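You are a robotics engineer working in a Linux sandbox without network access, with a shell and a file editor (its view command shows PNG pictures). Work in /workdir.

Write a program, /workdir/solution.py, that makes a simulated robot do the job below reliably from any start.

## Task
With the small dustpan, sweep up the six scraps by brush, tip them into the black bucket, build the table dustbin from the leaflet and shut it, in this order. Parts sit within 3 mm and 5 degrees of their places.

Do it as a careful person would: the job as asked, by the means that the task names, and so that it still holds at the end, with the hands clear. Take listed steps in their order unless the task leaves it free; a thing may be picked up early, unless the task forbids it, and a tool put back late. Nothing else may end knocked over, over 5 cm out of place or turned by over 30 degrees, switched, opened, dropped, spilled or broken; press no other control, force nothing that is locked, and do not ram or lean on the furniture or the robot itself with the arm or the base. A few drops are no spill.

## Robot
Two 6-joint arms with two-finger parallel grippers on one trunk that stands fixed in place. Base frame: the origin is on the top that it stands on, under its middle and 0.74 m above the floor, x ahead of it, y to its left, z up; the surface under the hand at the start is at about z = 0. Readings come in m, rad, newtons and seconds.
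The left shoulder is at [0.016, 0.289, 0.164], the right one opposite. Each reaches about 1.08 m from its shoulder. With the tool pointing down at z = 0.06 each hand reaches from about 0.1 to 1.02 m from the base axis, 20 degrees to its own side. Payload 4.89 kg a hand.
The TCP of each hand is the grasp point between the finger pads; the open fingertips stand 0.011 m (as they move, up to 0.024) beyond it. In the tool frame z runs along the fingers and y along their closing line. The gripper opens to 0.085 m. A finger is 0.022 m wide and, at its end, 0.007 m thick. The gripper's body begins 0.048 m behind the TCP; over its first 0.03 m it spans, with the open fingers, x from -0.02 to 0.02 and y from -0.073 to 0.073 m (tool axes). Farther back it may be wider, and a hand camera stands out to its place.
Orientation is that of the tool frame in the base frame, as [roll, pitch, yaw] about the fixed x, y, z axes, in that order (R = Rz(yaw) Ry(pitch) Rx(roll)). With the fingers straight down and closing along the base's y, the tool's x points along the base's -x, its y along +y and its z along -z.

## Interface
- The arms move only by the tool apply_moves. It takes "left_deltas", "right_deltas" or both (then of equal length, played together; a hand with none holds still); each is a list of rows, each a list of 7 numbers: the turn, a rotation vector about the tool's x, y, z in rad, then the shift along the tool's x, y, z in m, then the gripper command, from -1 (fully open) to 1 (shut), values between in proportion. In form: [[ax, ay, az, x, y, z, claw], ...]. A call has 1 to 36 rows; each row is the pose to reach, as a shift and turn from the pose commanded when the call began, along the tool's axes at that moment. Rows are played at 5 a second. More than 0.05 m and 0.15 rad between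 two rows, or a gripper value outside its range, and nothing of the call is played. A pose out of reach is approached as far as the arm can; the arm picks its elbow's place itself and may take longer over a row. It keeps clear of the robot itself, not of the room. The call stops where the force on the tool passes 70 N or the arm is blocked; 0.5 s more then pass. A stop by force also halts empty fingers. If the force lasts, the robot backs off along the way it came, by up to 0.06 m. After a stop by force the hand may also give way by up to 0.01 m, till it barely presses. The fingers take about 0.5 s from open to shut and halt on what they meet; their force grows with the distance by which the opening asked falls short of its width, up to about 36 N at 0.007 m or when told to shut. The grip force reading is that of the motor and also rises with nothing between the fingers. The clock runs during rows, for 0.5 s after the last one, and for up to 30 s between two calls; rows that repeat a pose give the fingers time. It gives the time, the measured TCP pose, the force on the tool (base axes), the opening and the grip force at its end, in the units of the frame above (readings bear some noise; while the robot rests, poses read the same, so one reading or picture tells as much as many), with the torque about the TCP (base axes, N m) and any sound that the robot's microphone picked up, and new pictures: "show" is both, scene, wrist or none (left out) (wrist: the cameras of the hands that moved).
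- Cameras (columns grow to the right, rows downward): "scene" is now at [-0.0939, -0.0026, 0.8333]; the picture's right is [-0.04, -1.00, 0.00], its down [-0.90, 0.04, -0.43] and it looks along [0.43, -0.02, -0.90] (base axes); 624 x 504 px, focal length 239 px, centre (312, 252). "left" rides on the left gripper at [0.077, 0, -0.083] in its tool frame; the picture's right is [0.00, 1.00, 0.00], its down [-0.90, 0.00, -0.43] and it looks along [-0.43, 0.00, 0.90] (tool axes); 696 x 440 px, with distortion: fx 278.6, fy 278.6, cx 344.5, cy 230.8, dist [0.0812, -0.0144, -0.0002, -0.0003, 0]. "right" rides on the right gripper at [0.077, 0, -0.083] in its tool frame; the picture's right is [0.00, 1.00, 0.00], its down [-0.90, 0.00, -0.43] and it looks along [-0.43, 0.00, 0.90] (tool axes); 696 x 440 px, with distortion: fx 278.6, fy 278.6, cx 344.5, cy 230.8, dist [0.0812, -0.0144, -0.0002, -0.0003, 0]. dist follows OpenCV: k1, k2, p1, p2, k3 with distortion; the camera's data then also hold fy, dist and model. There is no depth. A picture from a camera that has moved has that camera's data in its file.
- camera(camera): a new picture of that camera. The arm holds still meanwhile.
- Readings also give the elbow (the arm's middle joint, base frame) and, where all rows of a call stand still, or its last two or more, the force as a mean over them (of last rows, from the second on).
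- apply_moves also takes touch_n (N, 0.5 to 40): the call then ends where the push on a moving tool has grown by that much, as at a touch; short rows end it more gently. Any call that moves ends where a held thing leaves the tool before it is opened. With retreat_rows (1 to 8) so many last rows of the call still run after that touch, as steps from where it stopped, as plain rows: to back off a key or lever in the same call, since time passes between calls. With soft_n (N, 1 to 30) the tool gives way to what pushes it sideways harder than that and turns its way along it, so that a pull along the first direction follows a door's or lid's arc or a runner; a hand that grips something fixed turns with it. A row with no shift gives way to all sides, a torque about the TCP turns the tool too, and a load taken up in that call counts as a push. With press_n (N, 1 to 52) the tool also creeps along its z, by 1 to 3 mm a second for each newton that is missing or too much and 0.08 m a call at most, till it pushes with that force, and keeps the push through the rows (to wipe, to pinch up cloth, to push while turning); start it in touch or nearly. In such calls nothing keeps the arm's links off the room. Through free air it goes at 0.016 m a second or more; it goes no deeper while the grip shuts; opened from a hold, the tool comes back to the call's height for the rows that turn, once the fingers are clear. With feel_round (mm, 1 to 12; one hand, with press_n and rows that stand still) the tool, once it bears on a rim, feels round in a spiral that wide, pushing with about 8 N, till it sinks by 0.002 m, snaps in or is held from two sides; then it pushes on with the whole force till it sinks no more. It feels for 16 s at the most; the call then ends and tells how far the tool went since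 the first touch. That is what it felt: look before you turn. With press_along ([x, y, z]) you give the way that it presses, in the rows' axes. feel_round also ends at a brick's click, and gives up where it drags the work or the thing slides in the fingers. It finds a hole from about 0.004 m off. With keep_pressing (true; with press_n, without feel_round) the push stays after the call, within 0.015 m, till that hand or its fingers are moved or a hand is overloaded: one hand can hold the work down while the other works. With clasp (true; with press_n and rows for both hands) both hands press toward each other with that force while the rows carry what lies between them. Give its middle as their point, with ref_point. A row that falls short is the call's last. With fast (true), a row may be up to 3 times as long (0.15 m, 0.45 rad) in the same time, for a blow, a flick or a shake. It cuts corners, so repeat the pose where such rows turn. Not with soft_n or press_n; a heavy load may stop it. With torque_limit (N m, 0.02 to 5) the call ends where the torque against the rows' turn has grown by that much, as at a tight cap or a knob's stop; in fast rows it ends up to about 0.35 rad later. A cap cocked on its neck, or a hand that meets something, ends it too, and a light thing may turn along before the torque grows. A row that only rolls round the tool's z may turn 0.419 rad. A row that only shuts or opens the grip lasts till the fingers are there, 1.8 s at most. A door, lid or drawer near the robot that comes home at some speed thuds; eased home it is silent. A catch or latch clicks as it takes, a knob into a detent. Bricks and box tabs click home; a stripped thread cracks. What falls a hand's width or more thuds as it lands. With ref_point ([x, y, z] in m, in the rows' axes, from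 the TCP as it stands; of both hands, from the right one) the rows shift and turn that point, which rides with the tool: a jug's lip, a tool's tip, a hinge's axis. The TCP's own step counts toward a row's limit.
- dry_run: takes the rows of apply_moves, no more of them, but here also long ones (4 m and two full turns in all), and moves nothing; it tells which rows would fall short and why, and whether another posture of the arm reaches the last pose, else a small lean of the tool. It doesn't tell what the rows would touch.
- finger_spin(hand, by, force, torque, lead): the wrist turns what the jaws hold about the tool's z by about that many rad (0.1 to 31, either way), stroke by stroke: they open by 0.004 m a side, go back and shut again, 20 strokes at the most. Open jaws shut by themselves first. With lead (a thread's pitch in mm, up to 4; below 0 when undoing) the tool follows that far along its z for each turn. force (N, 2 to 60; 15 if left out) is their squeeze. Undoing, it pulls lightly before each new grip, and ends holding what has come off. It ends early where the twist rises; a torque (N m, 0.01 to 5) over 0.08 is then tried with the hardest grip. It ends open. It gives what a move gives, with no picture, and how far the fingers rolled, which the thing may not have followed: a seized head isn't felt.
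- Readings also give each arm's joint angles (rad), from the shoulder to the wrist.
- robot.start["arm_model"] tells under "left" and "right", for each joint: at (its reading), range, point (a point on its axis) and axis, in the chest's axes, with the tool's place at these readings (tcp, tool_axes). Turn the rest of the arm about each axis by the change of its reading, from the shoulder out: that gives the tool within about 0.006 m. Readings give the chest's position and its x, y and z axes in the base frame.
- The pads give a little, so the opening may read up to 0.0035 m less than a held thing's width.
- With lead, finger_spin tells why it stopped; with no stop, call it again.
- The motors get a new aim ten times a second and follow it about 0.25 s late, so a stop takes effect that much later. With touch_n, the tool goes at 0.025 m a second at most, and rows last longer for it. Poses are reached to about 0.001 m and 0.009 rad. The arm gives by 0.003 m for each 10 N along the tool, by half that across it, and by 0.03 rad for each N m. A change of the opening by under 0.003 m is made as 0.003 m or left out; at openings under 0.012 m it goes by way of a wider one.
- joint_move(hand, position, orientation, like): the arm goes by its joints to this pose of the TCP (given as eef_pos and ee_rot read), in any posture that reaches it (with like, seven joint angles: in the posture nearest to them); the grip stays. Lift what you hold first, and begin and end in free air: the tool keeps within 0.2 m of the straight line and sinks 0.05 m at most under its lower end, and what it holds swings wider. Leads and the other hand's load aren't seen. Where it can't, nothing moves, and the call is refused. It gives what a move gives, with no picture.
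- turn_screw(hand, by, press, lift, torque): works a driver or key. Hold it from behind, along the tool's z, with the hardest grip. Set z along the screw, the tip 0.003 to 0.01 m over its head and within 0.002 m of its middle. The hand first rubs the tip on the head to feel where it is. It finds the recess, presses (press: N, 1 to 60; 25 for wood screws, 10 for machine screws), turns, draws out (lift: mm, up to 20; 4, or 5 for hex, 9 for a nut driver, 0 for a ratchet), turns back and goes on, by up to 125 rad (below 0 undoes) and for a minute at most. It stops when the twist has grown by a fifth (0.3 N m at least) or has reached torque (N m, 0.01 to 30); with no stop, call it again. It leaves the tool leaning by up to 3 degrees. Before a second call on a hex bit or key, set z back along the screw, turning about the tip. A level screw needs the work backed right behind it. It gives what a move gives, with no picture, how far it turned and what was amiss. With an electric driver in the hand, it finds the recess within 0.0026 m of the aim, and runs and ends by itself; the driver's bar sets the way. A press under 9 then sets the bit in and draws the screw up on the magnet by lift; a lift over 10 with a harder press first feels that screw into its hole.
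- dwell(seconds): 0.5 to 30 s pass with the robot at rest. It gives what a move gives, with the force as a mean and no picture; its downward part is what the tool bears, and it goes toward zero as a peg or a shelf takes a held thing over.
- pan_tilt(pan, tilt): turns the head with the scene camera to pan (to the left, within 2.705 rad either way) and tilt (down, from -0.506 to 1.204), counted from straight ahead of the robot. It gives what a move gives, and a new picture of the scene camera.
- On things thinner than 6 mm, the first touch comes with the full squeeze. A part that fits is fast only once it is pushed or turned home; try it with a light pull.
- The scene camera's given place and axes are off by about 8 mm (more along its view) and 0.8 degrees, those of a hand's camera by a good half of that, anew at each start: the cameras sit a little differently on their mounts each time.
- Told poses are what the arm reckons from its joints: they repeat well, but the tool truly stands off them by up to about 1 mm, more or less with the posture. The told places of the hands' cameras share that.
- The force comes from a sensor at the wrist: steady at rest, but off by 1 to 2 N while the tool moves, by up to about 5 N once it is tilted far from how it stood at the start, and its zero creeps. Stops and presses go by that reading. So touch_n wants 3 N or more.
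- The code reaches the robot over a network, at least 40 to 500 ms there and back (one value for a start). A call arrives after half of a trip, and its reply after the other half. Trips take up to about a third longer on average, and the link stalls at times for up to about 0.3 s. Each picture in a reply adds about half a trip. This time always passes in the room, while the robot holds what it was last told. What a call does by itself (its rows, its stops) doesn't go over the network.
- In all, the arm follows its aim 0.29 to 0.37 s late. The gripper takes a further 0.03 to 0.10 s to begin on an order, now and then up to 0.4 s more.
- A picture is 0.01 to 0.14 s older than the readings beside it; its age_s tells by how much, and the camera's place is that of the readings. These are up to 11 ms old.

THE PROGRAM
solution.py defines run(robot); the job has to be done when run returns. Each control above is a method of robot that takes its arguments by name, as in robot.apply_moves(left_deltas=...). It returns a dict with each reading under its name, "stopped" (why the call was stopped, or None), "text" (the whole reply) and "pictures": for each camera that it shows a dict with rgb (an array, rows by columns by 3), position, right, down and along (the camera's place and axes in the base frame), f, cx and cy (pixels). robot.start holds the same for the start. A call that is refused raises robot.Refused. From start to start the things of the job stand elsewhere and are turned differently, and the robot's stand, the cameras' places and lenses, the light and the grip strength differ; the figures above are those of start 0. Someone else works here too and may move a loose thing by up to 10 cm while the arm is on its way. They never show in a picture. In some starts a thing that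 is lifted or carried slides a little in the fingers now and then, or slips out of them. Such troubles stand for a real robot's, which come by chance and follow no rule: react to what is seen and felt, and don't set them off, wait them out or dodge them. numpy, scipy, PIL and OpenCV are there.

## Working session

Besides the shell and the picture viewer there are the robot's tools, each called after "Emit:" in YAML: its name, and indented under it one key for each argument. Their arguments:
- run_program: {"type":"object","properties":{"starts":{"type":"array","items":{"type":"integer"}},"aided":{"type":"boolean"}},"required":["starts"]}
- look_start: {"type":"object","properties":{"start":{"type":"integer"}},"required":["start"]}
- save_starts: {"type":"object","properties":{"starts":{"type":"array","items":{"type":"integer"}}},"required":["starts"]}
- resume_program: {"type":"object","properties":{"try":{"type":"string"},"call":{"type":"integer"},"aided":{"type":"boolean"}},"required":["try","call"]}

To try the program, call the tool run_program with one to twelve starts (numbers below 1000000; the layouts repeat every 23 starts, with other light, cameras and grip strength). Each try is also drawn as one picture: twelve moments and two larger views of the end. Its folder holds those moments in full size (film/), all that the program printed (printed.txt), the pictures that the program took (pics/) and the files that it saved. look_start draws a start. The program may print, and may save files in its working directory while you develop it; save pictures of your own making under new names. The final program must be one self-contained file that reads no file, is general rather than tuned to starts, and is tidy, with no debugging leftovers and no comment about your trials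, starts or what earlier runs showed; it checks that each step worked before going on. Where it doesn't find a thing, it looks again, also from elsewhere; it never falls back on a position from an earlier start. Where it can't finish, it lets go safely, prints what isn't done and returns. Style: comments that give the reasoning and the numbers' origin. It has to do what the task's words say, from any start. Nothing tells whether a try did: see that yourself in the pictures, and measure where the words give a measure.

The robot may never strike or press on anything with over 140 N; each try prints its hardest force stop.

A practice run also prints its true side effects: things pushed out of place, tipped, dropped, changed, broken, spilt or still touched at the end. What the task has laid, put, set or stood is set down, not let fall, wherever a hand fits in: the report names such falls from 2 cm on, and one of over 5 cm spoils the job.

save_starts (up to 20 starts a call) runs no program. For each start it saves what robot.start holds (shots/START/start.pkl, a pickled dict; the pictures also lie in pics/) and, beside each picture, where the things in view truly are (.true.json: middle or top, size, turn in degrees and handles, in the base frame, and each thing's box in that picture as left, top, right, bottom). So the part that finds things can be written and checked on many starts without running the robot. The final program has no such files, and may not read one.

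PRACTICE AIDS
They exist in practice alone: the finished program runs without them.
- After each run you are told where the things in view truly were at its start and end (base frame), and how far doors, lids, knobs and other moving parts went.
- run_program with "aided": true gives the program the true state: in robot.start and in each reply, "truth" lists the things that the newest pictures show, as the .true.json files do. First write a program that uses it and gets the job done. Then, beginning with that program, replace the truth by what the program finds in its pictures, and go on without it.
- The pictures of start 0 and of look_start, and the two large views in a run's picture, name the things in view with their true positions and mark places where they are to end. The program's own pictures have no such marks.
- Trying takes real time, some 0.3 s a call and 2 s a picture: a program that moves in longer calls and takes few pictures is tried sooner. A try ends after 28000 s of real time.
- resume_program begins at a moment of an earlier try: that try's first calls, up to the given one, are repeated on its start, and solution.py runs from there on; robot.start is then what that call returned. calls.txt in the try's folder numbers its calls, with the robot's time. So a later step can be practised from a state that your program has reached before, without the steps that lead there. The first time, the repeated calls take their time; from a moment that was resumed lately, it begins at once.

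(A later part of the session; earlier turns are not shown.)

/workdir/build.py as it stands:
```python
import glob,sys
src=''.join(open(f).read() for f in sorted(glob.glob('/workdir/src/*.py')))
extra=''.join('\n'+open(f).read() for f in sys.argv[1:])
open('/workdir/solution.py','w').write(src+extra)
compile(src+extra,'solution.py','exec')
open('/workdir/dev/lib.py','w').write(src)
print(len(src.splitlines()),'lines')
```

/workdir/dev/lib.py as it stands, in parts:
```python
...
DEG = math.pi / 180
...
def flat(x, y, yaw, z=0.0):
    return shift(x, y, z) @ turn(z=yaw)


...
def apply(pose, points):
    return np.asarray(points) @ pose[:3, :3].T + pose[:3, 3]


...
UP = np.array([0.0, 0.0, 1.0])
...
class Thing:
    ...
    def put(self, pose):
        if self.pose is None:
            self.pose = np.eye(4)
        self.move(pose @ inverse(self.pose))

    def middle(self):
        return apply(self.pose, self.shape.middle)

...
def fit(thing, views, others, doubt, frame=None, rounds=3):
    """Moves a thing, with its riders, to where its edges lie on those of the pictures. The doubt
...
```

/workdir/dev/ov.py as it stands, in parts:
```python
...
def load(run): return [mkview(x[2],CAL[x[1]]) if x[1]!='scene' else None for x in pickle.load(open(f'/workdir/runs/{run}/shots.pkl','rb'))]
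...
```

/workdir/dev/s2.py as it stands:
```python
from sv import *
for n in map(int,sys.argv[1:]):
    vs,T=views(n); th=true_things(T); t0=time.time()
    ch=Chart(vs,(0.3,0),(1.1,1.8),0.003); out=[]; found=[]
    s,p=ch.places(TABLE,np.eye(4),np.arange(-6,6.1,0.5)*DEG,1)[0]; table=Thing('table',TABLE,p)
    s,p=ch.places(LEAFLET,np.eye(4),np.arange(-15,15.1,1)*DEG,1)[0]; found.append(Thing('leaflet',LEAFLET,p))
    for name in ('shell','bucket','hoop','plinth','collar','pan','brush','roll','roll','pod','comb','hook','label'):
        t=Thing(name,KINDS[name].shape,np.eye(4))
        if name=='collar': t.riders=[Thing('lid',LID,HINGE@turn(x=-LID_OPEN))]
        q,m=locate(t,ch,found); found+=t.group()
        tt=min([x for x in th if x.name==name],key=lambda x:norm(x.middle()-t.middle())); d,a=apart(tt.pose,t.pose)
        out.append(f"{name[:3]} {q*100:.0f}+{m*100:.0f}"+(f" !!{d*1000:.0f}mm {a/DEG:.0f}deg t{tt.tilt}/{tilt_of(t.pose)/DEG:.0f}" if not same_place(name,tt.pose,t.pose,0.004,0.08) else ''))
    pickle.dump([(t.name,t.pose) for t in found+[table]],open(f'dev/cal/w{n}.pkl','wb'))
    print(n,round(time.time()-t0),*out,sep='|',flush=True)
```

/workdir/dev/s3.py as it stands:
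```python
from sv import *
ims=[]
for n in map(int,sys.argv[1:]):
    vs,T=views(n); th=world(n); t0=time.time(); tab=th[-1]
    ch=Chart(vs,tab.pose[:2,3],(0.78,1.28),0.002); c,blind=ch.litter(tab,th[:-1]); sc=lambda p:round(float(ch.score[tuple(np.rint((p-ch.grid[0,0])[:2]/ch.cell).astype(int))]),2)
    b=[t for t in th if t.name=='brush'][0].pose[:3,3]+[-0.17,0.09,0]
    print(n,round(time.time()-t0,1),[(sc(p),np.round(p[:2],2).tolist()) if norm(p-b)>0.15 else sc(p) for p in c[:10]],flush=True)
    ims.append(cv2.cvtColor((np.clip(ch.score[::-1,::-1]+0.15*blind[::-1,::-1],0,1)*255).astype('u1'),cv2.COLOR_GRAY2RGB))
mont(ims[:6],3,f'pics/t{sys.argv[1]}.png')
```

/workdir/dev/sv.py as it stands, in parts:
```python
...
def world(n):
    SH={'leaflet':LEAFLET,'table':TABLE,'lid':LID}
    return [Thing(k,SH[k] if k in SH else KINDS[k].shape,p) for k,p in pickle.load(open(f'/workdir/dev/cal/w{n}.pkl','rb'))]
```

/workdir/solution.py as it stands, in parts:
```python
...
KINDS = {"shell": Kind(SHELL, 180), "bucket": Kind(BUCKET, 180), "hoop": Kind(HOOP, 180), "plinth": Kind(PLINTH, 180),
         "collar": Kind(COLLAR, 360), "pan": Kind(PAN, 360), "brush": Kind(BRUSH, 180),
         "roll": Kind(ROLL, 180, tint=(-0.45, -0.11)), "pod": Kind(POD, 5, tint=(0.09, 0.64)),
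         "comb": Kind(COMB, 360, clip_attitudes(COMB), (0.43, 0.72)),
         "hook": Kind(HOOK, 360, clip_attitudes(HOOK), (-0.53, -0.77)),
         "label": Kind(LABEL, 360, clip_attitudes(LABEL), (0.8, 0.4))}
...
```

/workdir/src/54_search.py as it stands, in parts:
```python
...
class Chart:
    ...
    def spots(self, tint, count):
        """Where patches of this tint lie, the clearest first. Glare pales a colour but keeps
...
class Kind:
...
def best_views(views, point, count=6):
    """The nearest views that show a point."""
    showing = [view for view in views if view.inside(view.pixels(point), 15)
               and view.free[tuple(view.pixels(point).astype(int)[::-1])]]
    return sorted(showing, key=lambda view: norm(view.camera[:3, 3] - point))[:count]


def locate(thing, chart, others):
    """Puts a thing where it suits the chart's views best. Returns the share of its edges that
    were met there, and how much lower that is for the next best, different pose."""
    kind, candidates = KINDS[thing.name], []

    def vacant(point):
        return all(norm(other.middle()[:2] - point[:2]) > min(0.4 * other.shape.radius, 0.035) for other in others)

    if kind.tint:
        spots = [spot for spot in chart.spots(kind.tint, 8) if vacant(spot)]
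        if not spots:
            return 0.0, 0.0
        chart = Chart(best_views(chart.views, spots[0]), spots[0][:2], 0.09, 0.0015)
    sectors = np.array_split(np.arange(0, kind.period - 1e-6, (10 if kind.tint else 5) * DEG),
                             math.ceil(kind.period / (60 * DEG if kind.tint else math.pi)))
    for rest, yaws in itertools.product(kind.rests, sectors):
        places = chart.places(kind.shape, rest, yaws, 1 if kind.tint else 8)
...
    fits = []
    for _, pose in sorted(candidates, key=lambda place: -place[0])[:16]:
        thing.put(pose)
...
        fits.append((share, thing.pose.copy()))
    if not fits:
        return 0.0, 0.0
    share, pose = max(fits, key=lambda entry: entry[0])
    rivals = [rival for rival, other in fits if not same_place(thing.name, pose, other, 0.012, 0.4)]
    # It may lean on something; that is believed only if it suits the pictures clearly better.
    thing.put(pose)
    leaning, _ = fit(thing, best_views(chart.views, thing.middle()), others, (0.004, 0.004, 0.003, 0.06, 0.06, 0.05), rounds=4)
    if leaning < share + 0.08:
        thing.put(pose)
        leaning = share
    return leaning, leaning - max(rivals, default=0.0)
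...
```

View /workdir/pics/t.png

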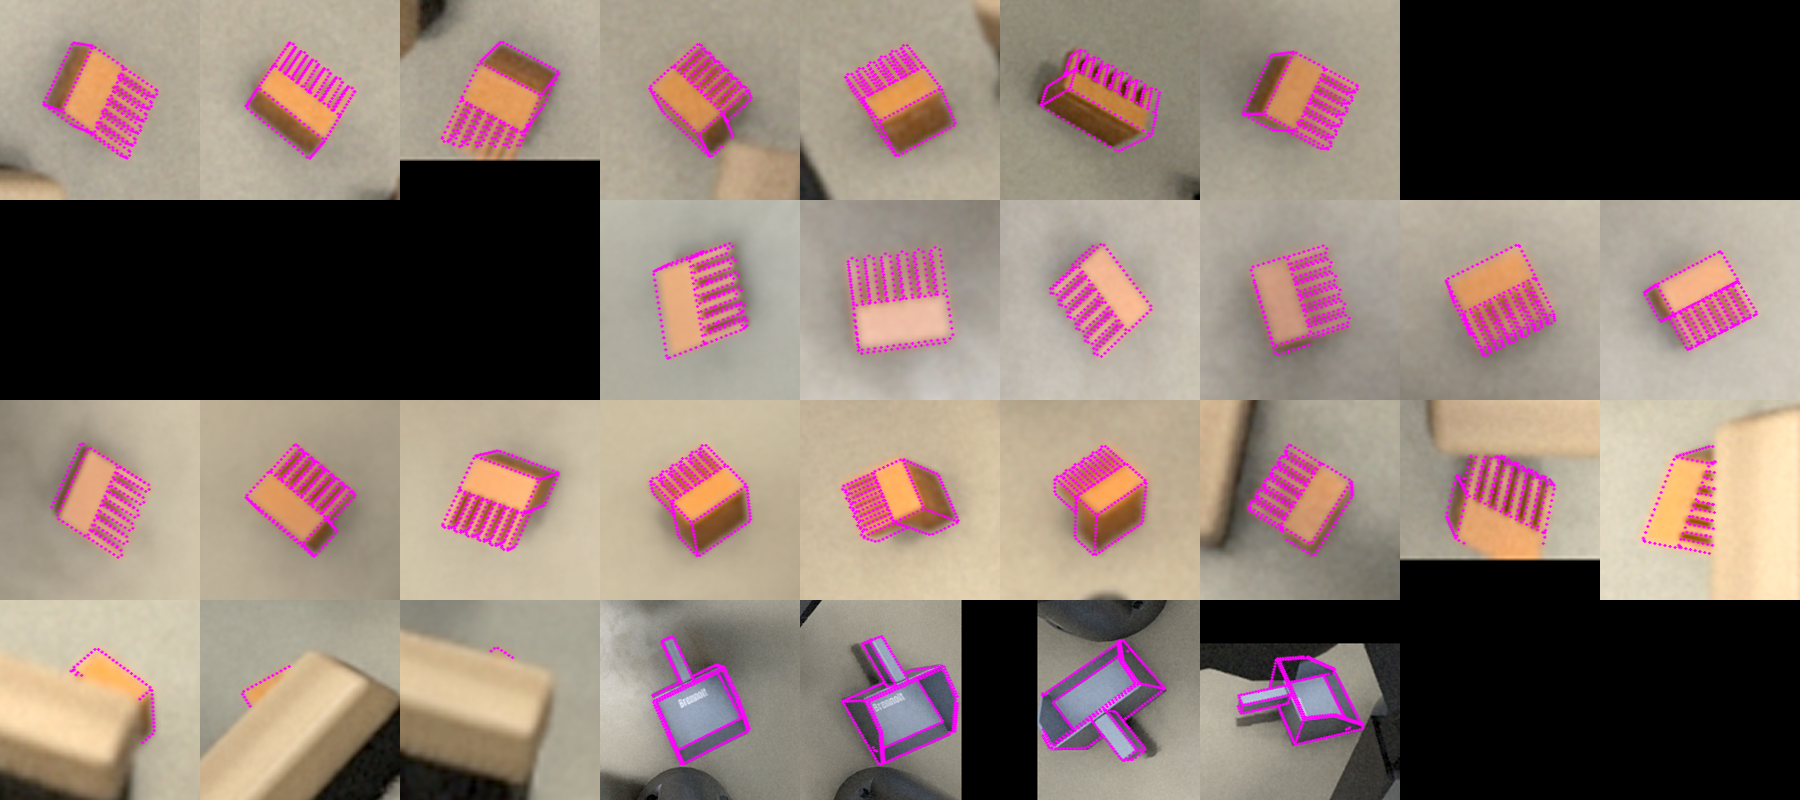

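```bash
cd /workdir && python3 - <<'EOF'
s=open('src/54_search.py').read()
a=s.index('    if kind.tint:\n        spots'); b=s.index('    if not fits:')
s=s[:a]+'''    if kind.tint:
        for spot in [spot for spot in chart.spots(kind.tint, 8) if vacant(spot)][:1]:
            views = best_views(chart.views, spot + 0.01 * UP, 4)
            for rest, yaw in itertools.product(kind.rests, np.arange(0, kind.period - 1e-6, 30 * DEG)):
                thing.put(flat(*spot[:2], yaw) @ rest)
                share, _ = fit(thing, views, others, (0.005, 0.005, 0, 0, 0, 0.18), rounds=1)
                candidates.append((share, thing.pose.copy()))
    else:
        # A shape that is nearly the same after half a turn is tried both ways.
        for yaws in np.arange(0, kind.period - 1e-6, 5 * DEG).reshape(-1, 36):
            places = chart.places(kind.shape, kind.rests[0], yaws, 10)
            candidates += [place for place in places if vacant(apply(place[1], kind.shape.middle))][:4]
    fits = []
    for _, pose in sorted(candidates, key=lambda place: -place[0])[:12]:
        thing.put(pose)
        share, _ = fit(thing, best_views(chart.views, thing.middle()), others, (0.004, 0.004, 0, 0, 0, 0.1))
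        fits.append((share, thing.pose.copy()))
'''+s[b:]
open('src/54_search.py','w').write(s)
EOF
python3 build.py; export OMP_NUM_THREADS=1; (python3 dev/s2.py $(seq 0 11) > /tmp/c.txt; python3 dev/s3.py $(seq 0 11) > /tmp/a.txt 2>&1 ) & (python3 dev/s2.py $(seq 12 22) > /tmp/d.txt; python3 dev/s3.py $(seq 12 22) > /tmp/b.txt 2>&1); wait; cat /tmp/a.txt /tmp/b.txt | cut -c1-160; cat /tmp/c.txt /tmp/d.txt | awk -F'|' '{s=$1" "$2"s "$13" "$14" "$15; for(i=3;i<=12;i++) if($i~/!!/) s=s" | "$i; print s}'
```

```text
965 lines
0 1.7 [0.97, 0.96, 0.94, 0.94, 0.92, 0.89, (0.46, [-0.02, 0.28])]
1 1.6 [0.97, 0.96, 0.94, 0.93, 0.9, (0.85, [0.55, -0.16]), 0.84, (0.83, [0.53, -0.16]), (0.74, [0.45, -0.5]), (0.52, [-0.02, 0.28])]
2 1.7 [0.97, 0.95, 0.95, 0.94, 0.92, 0.87, (0.56, [-0.0, -0.31]), (0.55, [-0.01, 0.29])]
3 1.6 [0.97, 0.95, 0.94, 0.94, 0.9, 0.87, (0.52, [-0.02, 0.28])]
4 1.7 [(1.0, [0.21, -0.62]), (1.0, [0.12, -0.73]), (0.99, [0.18, -0.7]), 0.96, 0.95, 0.95, (0.95, [0.12, -0.6]), (0.94, [0.1, -0.6]), 0.94, 0.91]
5 1.7 [0.98, 0.96, 0.95, 0.94, 0.89, 0.87, (0.48, [-0.03, -0.28]), (0.47, [-0.01, 0.28])]
6 1.7 [0.97, 0.96, 0.94, 0.93, 0.88, 0.88]
7 1.8 [0.97, 0.96, 0.96, 0.95, 0.94, 0.9, (0.43, [-0.02, 0.29])]
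8 1.8 [0.97, 0.96, 0.96, 0.95, 0.94, 0.87, (0.68, [0.28, -0.46]), (0.61, [-0.01, 0.29]), (0.56, [-0.01, -0.31])]
9 1.9 [0.97, 0.96, 0.95, 0.95, 0.93, 0.86, (0.52, [-0.01, 0.29])]
10 1.8 [0.97, 0.96, 0.95, 0.94, 0.93, 0.9, (0.6, [-0.01, 0.29]), (0.42, [0.24, -0.58])]
11 1.8 [0.96, 0.95, 0.95, 0.94, 0.91, 0.87, (0.55, [0.2, 0.26])]
12 1.7 [0.97, 0.95, 0.94, 0.94, 0.9, 0.88]
13 1.7 [0.97, 0.96, 0.95, 0.94, 0.9, 0.88, (0.45, [0.1, -0.31])]
14 1.7 [0.97, 0.95, 0.94, 0.94, 0.91, 0.84, (0.6, [-0.01, -0.32]), (0.49, [0.67, 0.51]), (0.48, [-0.02, 0.28]), (0.41, [0.64, 0.5])]
15 1.7 [0.97, 0.95, 0.94, 0.94, 0.9, 0.86, (0.7, [0.45, -0.51]), (0.64, [0.46, -0.5]), (0.47, [-0.01, -0.32]), (0.42, [-0.01, 0.28])]
16 1.7 [0.98, 0.95, 0.95, 0.94, 0.93, 0.89, (0.58, [-0.01, 0.29]), (0.42, [-0.05, -0.26]), (0.42, [-0.02, -0.28])]
17 1.7 [0.97, 0.95, 0.94, 0.93, 0.88, 0.84, (0.41, [-0.02, 0.27])]
18 1.6 [0.97, 0.95, 0.95, 0.94, (0.93, [0.69, 0.29]), 0.9, 0.89, (0.69, [0.55, -0.18]), (0.61, [0.19, -0.4]), (0.56, [0.25, -0.4])]
19 1.6 [0.97, 0.95, 0.95, 0.94, 0.91, 0.86, (0.49, [0.41, 0.48]), (0.42, [-0.03, -0.28])]
20 1.7 [0.97, 0.96, (0.95, [0.42, -0.3]), 0.95, 0.89, 0.88, (0.54, [-0.02, 0.29])]
21 1.7 [0.96, 0.96, 0.95, 0.94, 0.89, 0.87]
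22 1.6 [0.98, 0.96, 0.95, 0.94, 0.9, 0.85, (0.56, [-0.02, 0.28])]
0 25s com 75+22 hoo 60+16 lab 65+7
1 25s com 56+2 !!6mm 42deg t43/42 hoo 66+20 lab 64+10
2 25s com 79+20 hoo 64+21 lab 75+12
3 26s com 57+5 hoo 64+20 lab 59+8
4 20s com 66+11 hoo 55+0 !!10mm 2deg t0/0 lab 65+7 | pan 27+2 !!883mm 43deg t0/0 | bru 61+31 !!5mm 180deg t0/6
5 23s com 77+14 hoo 69+22 lab 74+11
6 24s com 73+18 hoo 61+12 lab 61+7
7 23s com 72+15 hoo 53+12 lab 56+3
8 24s com 72+17 hoo 68+25 lab 69+11
9 23s com 73+15 hoo 69+26 lab 61+6
10 22s com 69+19 hoo 62+21 lab 57+8
11 21s com 75+21 hoo 67+24 lab 76+20 | pan 51+15 !!7mm 1deg t0/0
12 26s com 76+22 hoo 66+19 lab 60+8
13 24s com 68+12 hoo 63+17 lab 63+7 | pan 51+19 !!6mm 1deg t0/0
14 24s com 69+15 hoo 54+16 lab 57+7
15 24s com 75+19 hoo 71+21 lab 62+8 | she 63+37 !!10mm 6deg t6/6 | col 56+16 !!6mm 2deg t0/2
16 24s com 71+13 hoo 70+21 lab 71+13
17 23s com 70+14 hoo 63+21 lab 68+8
18 24s com 68+17 hoo 59+22 lab 65+6
19 23s com 74+20 hoo 57+18 lab 63+10
20 24s com 70+18 hoo 64+13 lab 68+14
21 22s com 78+24 hoo 60+13 lab 71+11
22 22s com 79+19 hoo 70+20 lab 71+9 | buc 67+17 !!8mm 2deg t0/1 | col 58+16 !!5mm 1deg t0/1 | pan 65+24 !!5mm 0deg t0/0
```

```bash
cd /workdir
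ls runs/017_start0 | head; cat runs/017_start0/solution.py 2>/dev/null | tail -5; head -c 2500 runs/017_start0/log.txt; grep -n "press" runs/01[457]_start0/calls.txt | cut -c1-260 | head -12
```

```text
calls.txt
film
film.png
log.txt
pics
printed.txt
shots.pkl
solution.py
        for n in (5,10,15,20,25):
            r=L.press(h,n); L.shot(h,'pressed'); L.tr(name)
            if 'heard' in r: break
        L.grip(h,0.042); L.up(h,0.33); L.shot(h,name+' on'); L.tr(name,'collar')
    L.fly(h,PARK[h],0.33); L.fly('left',camera_on((0.196,-0.02,0.16),0.22,-160,50),0.35); L.shot('left','clips')
1.0
11 grip comb p [0.4463, -0.1169, 0.0297] gap 0.03 gf 35.9 F [-0.1, -0.7, 0.8] T [0.1, -0.03, 0.02]
   truth brush comb [0.453, -0.117, 0.312] 1.0 1 [0.301, 0.323] 
   truth lid collar [0.197, -0.031, 0.158] 5.0 0 [0.14, 0.176] 
   truth brush comb [0.287, -0.012, 0.181] 5.0 1 [0.17, 0.193] 
17 lower stopped in row 8 (right hand): the force on the tool changed by as much as was asked; the commanded pose now lies on the row's line, as far along as the tool got p [0.2805, -0.0122, 0.1759] gap 0.03 gf 36.4 F [-0.2, -0.3, 1.3] T [0.07, -0.08, 0.01]
   truth lid collar [0.197, -0.032, 0.158] 5.0 0 [0.14, 0.176] 
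   truth brush comb [0.287, -0.012, 0.158] 5.0 1 [0.146, 0.169] 
19 press 5 None p [0.28, -0.0121, 0.1759] gap 0.03 gf 36.1 F [-0.3, -1.1, 3.3] T [0.13, -0.05, 0.01]
   truth brush comb [0.287, -0.011, 0.158] 5.0 1 [0.146, 0.169] 
21 press 10 None p [0.2803, -0.0123, 0.1757] gap 0.03 gf 36.0 F [-0.6, 0.0, 10.1] T [0.12, 0.01, 0.01]
   truth brush comb [0.287, -0.012, 0.157] 5.0 0 [0.146, 0.168] 
23 press 15 None p [0.2805, -0.0118, 0.1753] gap 0.03 gf 35.7 F [-0.1, -0.7, 15.2] T [0.15, -0.03, 0.01]
   truth brush comb [0.287, -0.011, 0.157] 5.0 0 [0.146, 0.168] 
   TEXT 25 heard: snap, pop
25 press 20 None p [0.2808, -0.012, 0.1745] gap 0.03 gf 35.9 F [0.7, -3.8, 20.3] T [0.08, 0.09, 0.04]
   extra ['heard: snap, pop']
   truth brush comb [0.287, -0.011, 0.156] 5.0 0 [0.145, 0.167] 
   truth lid collar [0.197, -0.032, 0.158] 5.0 0 [0.14, 0.176] 
   truth brush comb [0.287, -0.012, 0.156] 5.0 0 [0.145, 0.167] 
-1.0
33 grip hook p [0.449, -0.2256, 0.0241] gap 0.03 gf 36.1 F [-1.0, 1.1, 3.6] T [0.21, -0.09, 0.04]
   truth brush hook [0.458, -0.224, 0.311] -180.0 0 [0.299, 0.323] 
   truth lid collar [0.197, -0.032, 0.158] 5.0 0 [0.14, 0.176] 
   truth brush hook [0.104, -0.028, 0.18] 5.0 1 [0.167, 0.192] 
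39 lower stopped in row 8 (right hand): the force on the tool changed by as much as was asked; the commanded pose now lies on the row's line, as far along as the tool got p [0.113, -0.0261, 0.1703] gap 0.03 gf 35.4 F [-0.3, -0.1, 1.7] T [0.05, -0.06, 0.01]
   truth lid collar [0.197, -0.032, 0.158] 5.0 0 [0.14, 0.176] 
   truth brush hook [0.104, -0.027, 0.158] 5.0 1 [0.146, 0.171] 
41 press 5 None p [0.113, -0.0263, 0.1702] gap 0.03 gf 35.8 F [-0.5, -0.9, 5.7] T [0.06, -0.04, 0.0]
   truth brush hook [0.104, -0.027, 0.158] 5.0 1 [0.146, 0.171] 
43 press 10 None p [0.113, -0.0264, 0.1701] gap 0.03 gf 36.1 F [-0.8, 0.4, 8.1] T [0.12, -0.01, 0.01]
   tru
```

```bash
cd /workdir && cat dev/x_a.py; python3 - <<'EOF'
import pickle,glob,collections
s=pickle.load(open('/workdir/runs/021_start2/shots.pkl','rb'))
seen={}
for x in s:
    for t in x[3] or []:
        if 'size' in t and max(t['size'])<0.03 and t['name'] not in seen: seen[t['name']]=t['size']
print(seen)
p=s[0][2]; print({k:v for k,v in p.items() if k!='rgb'})
st=pickle.load(open('/workdir/shots/3/start.pkl','rb')); print({k:v for k,v in st.items() if k.startswith('left')})
EOF
grep -h "TEXT" runs/0*/log.txt | sed 's/.*TEXT [0-9]* //' | sed 's/[0-9.]\+/N/g' | sort | uniq -c | sort -rn | head -20 | cut -c1-300
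```

```text
def run(robot):
    L=Lab(robot); h='right'
    for k in HANDS: L.up(k,0.34)
    L.go('left',PARK['left'])
    P=flat(0.302,-0.3492,-107*DEG); B=flat(0.435,-0.292,-10*DEG)
    G=shift(z=0.055)@DOWN; T=B@G
    L.grip(h,0.046); L.fly(h,T,0.15); L.grip(h,0); L.up(h,0.15); L.shot(h,'held'); L.tr('brush')
    L.grip('left',0.085); L.fly('left',camera_at(0.33,0.08,0.22,-95,60),0.33)
    W=lambda x,y,yaw,z=0:flat(x,y,yaw*DEG,0.057+z)@DOWN
    pose=lambda x,z:P@flat(x,0,math.pi/2,0.057+z)@DOWN
    for k,start in enumerate((W(0.29,-0.115,0),W(0.20,-0.14,25),W(0.29,-0.2,0))):
        L.fly(h,start,0.11); L.shot('left','start')
        L.follow(h,np.array([pose(-0.06,0),pose(-0.02,0)]) if k!=1 else np.array([W(0.235,-0.225,35),pose(-0.05,0),pose(-0.02,0)]),0.2); L.say(h,'at lip'); L.shot('left','at lip'); L.tr('pan')
        L.follow(h,np.array([pose(0.008,0.003),pose(0.035,0.003)]),0.2); L.say(h,'in'); L.shot('left','in'); L.tr('pan')
        L.up(h,0.14); L.shot(h,'after')
    L.fly(h,T,0.15,0.01); L.lower(h,shift(z=-0.005)@T); L.grip(h,0.046); L.up(h,0.15); L.shot('left','brush back')
{'charcoal pod': [0.028, 0.028, 0.024], 'torn wrapper corner': [0.024, 0.017, 0.012], 'toffee wrapper': [0.024, 0.018, 0.014], 'foil crumb': [0.022, 0.017, 0.012], 'milk sweet wrapper': [0.025, 0.017, 0.013], 'paper crumb': [0.022, 0.019, 0.014]}
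{'position': array([ 0.3594, -0.2785,  0.2323]), 'right': array([1.778e-01, 9.841e-01, 6.000e-04]), 'down': array([ 0.8883, -0.1608,  0.4301]), 'along': array([ 0.4234, -0.0759, -0.9027]), 'f': 278.6, 'cx': 344.5, 'cy': 230.8, 'fy': 278.6, 'dist': array([ 0.0812, -0.0144, -0.0002, -0.0003,  0.    ]), 'model': 'radial', 'age_s': 0.039}
{'left_eef_pos': [0.5929, 0.2985, 0.2847], 'left_ee_rot': [3.139, 0.0, -3.14], 'left_force': [0.0, 0.0, 0.0], 'left_torque': [0.0, 0.0, 0.0], 'left_finger_gap': 0.0852, 'left_finger_force': 0.0, 'left_joint angles': [-0.023, 0.099, 0.0, 1.625, 1.726, 1.573, -0.021], 'left_elbow': [0.103, 0.414, 0.5871]}
     34 stops so far: N, the hardest at N N
      4 stopped in row N (left hand): the force on the tool passed its limit at N N (the readings are from after the stop) (hand on the other arm); the commanded pose is now the measured one
      4 right hand out of reach, approached as far as the arm can: row N (row N: the arm would meet the other arm; short by N m and N rad)
      4 right hand out of reach, approached as far as the arm can: row N (row N: joint N at its end (N is at the shoulder); short by N m and N rad)
      3 right hand out of reach, approached as far as the arm can: row N (row N: the arm would meet the robot's body; short by N m and N rad)
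      3 heard: snap
      2 stopped in row N (right hand): the force on the tool passed its limit at N N (the readings are from after the stop) (hand on the other arm); the commanded pose is now the measured one
      2 heard: thud
      1 stopped in row N (left hand): the force on the tool passed its limit at N N (the readings are from after the stop); the commanded pose is now the measured one
      1 right hand out of reach, approached as far as the arm can: row N (row N: the arm can't take that pose from this posture; short by N m and N rad)
      1 left hand out of reach, approached as far as the arm can: row N (row N: the arm would meet the other arm; short by N m and N rad)
      1 heard: snap, pop
```

```bash
cd /workdir && ls -la . src dev && cat build.py
```

```text
.:
total 104
drwxr-xr-x  8 agent agent  4096 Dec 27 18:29 .
drwxr-xr-x 22 root  root   4096 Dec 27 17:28 ..
-rw-r--r--  1 agent agent   319 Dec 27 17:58 build.py
drwxr-xr-x  3 agent agent  4096 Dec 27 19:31 dev
-rw-r--r--  1 agent agent   488 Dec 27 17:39 layouts.py
-rwxr-xr-x  1 agent agent   116 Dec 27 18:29 lg
drwxr-xr-x  2 agent agent  4096 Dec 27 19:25 pics
-rw-r--r--  1 agent agent  2065 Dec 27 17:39 plotlay.py
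drwxr-xr-x 42 agent agent  4096 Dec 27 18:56 runs
drwxr-xr-x 25 agent agent  4096 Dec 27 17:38 shots
-rw-r--r--  1 agent agent 51549 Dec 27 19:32 solution.py
drwxr-xr-x  2 agent agent  4096 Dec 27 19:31 src
drwxr-xr-x  3 agent agent  4096 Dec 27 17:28 start0

dev:
total 292
drwxr-xr-x 3 agent agent   4096 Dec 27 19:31 .
drwxr-xr-x 8 agent agent   4096 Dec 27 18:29 ..
-rw-r--r-- 1 agent agent   2196 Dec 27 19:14 ba.py
-rw-r--r-- 1 agent agent   2040 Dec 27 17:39 base0.py
-rw-r--r-- 1 agent agent 122225 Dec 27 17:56 bound.pkl
drwxr-xr-x 2 agent agent   4096 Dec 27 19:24 cal
-rw-r--r-- 1 agent agent    293 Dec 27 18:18 cal0.pkl
-rw-r--r-- 1 agent agent    635 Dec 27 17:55 cam0.py
-rw-r--r-- 1 agent agent   1531 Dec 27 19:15 col.py
-rw-r--r-- 1 agent agent   2180 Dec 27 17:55 fitself.py
-rw-r--r-- 1 agent agent   1293 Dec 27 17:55 fitself2.py
-rw-r--r-- 1 agent agent   1102 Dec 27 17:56 fitself3.py
-rw-r--r-- 1 agent agent    823 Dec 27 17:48 kin0.py
-rw-r--r-- 1 agent agent  51549 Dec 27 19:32 lib.py
-rw-r--r-- 1 agent agent   1238 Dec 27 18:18 meas.py
-rw-r--r-- 1 agent agent    424 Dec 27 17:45 mont.py
-rw-r--r-- 1 agent agent   1258 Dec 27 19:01 ov.py
-rw-r--r-- 1 agent agent   1322 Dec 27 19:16 s1.py
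-rw-r--r-- 1 agent agent   1117 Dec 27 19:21 s2.py
-rw-r--r-- 1 agent agent    659 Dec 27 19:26 s3.py
-rw-r--r-- 1 agent agent    489 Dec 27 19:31 s4.py
-rw-r--r-- 1 agent agent    749 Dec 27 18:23 show.py
-rw-r--r-- 1 agent agent   2668 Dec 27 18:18 siftcal.py
-rw-r--r-- 1 agent agent   2905 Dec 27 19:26 sv.py
-rw-r--r-- 1 agent agent   1596 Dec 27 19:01 t1.py
-rw-r--r-- 1 agent agent    205 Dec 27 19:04 t2.py
-rw-r--r-- 1 agent agent    687 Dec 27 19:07 t3.py
-rw-r--r-- 1 agent agent   3558 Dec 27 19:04 tune.py
-rw-r--r-- 1 agent agent   1990 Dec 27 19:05 tune2.py
-rw-r--r-- 1 agent agent   1094 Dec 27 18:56 x_a.py
-rw-r--r-- 1 agent agent   3714 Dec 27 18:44 x_lab.py
-rw-r--r-- 1 agent agent   1374 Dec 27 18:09 x_survey.py

src:
total 72
drwxr-xr-x 2 agent agent  4096 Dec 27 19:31 .
drwxr-xr-x 8 agent agent  4096 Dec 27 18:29 ..
-rw-r--r-- 1 agent agent  2594 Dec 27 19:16 10_geometry.py
-rw-r--r-- 1 agent agent  7305 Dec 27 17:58 20_body.py
-rw-r--r-- 1 agent agent  3547 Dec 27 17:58 30_rig.py
-rw-r--r-- 1 agent agent  6490 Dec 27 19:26 40_shapes.py
-rw-r--r-- 1 agent agent  4568 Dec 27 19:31 41_parts.py
-rw-r--r-- 1 agent agent 11827 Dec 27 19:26 50_sight.py
-rw-r--r-- 1 agent agent  2466 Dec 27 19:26 52_calibration.py
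-rw-r--r-- 1 agent agent 12752 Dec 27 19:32 54_search.py
import glob,sys
src=''.join(open(f).read() for f in sorted(glob.glob('/workdir/src/*.py')))
extra=''.join('\n'+open(f).read() for f in sys.argv[1:])
open('/workdir/solution.py','w').write(src+extra)
compile(src+extra,'solution.py','exec')
open('/workdir/dev/lib.py','w').write(src)
print(len(src.splitlines()),'lines')
```

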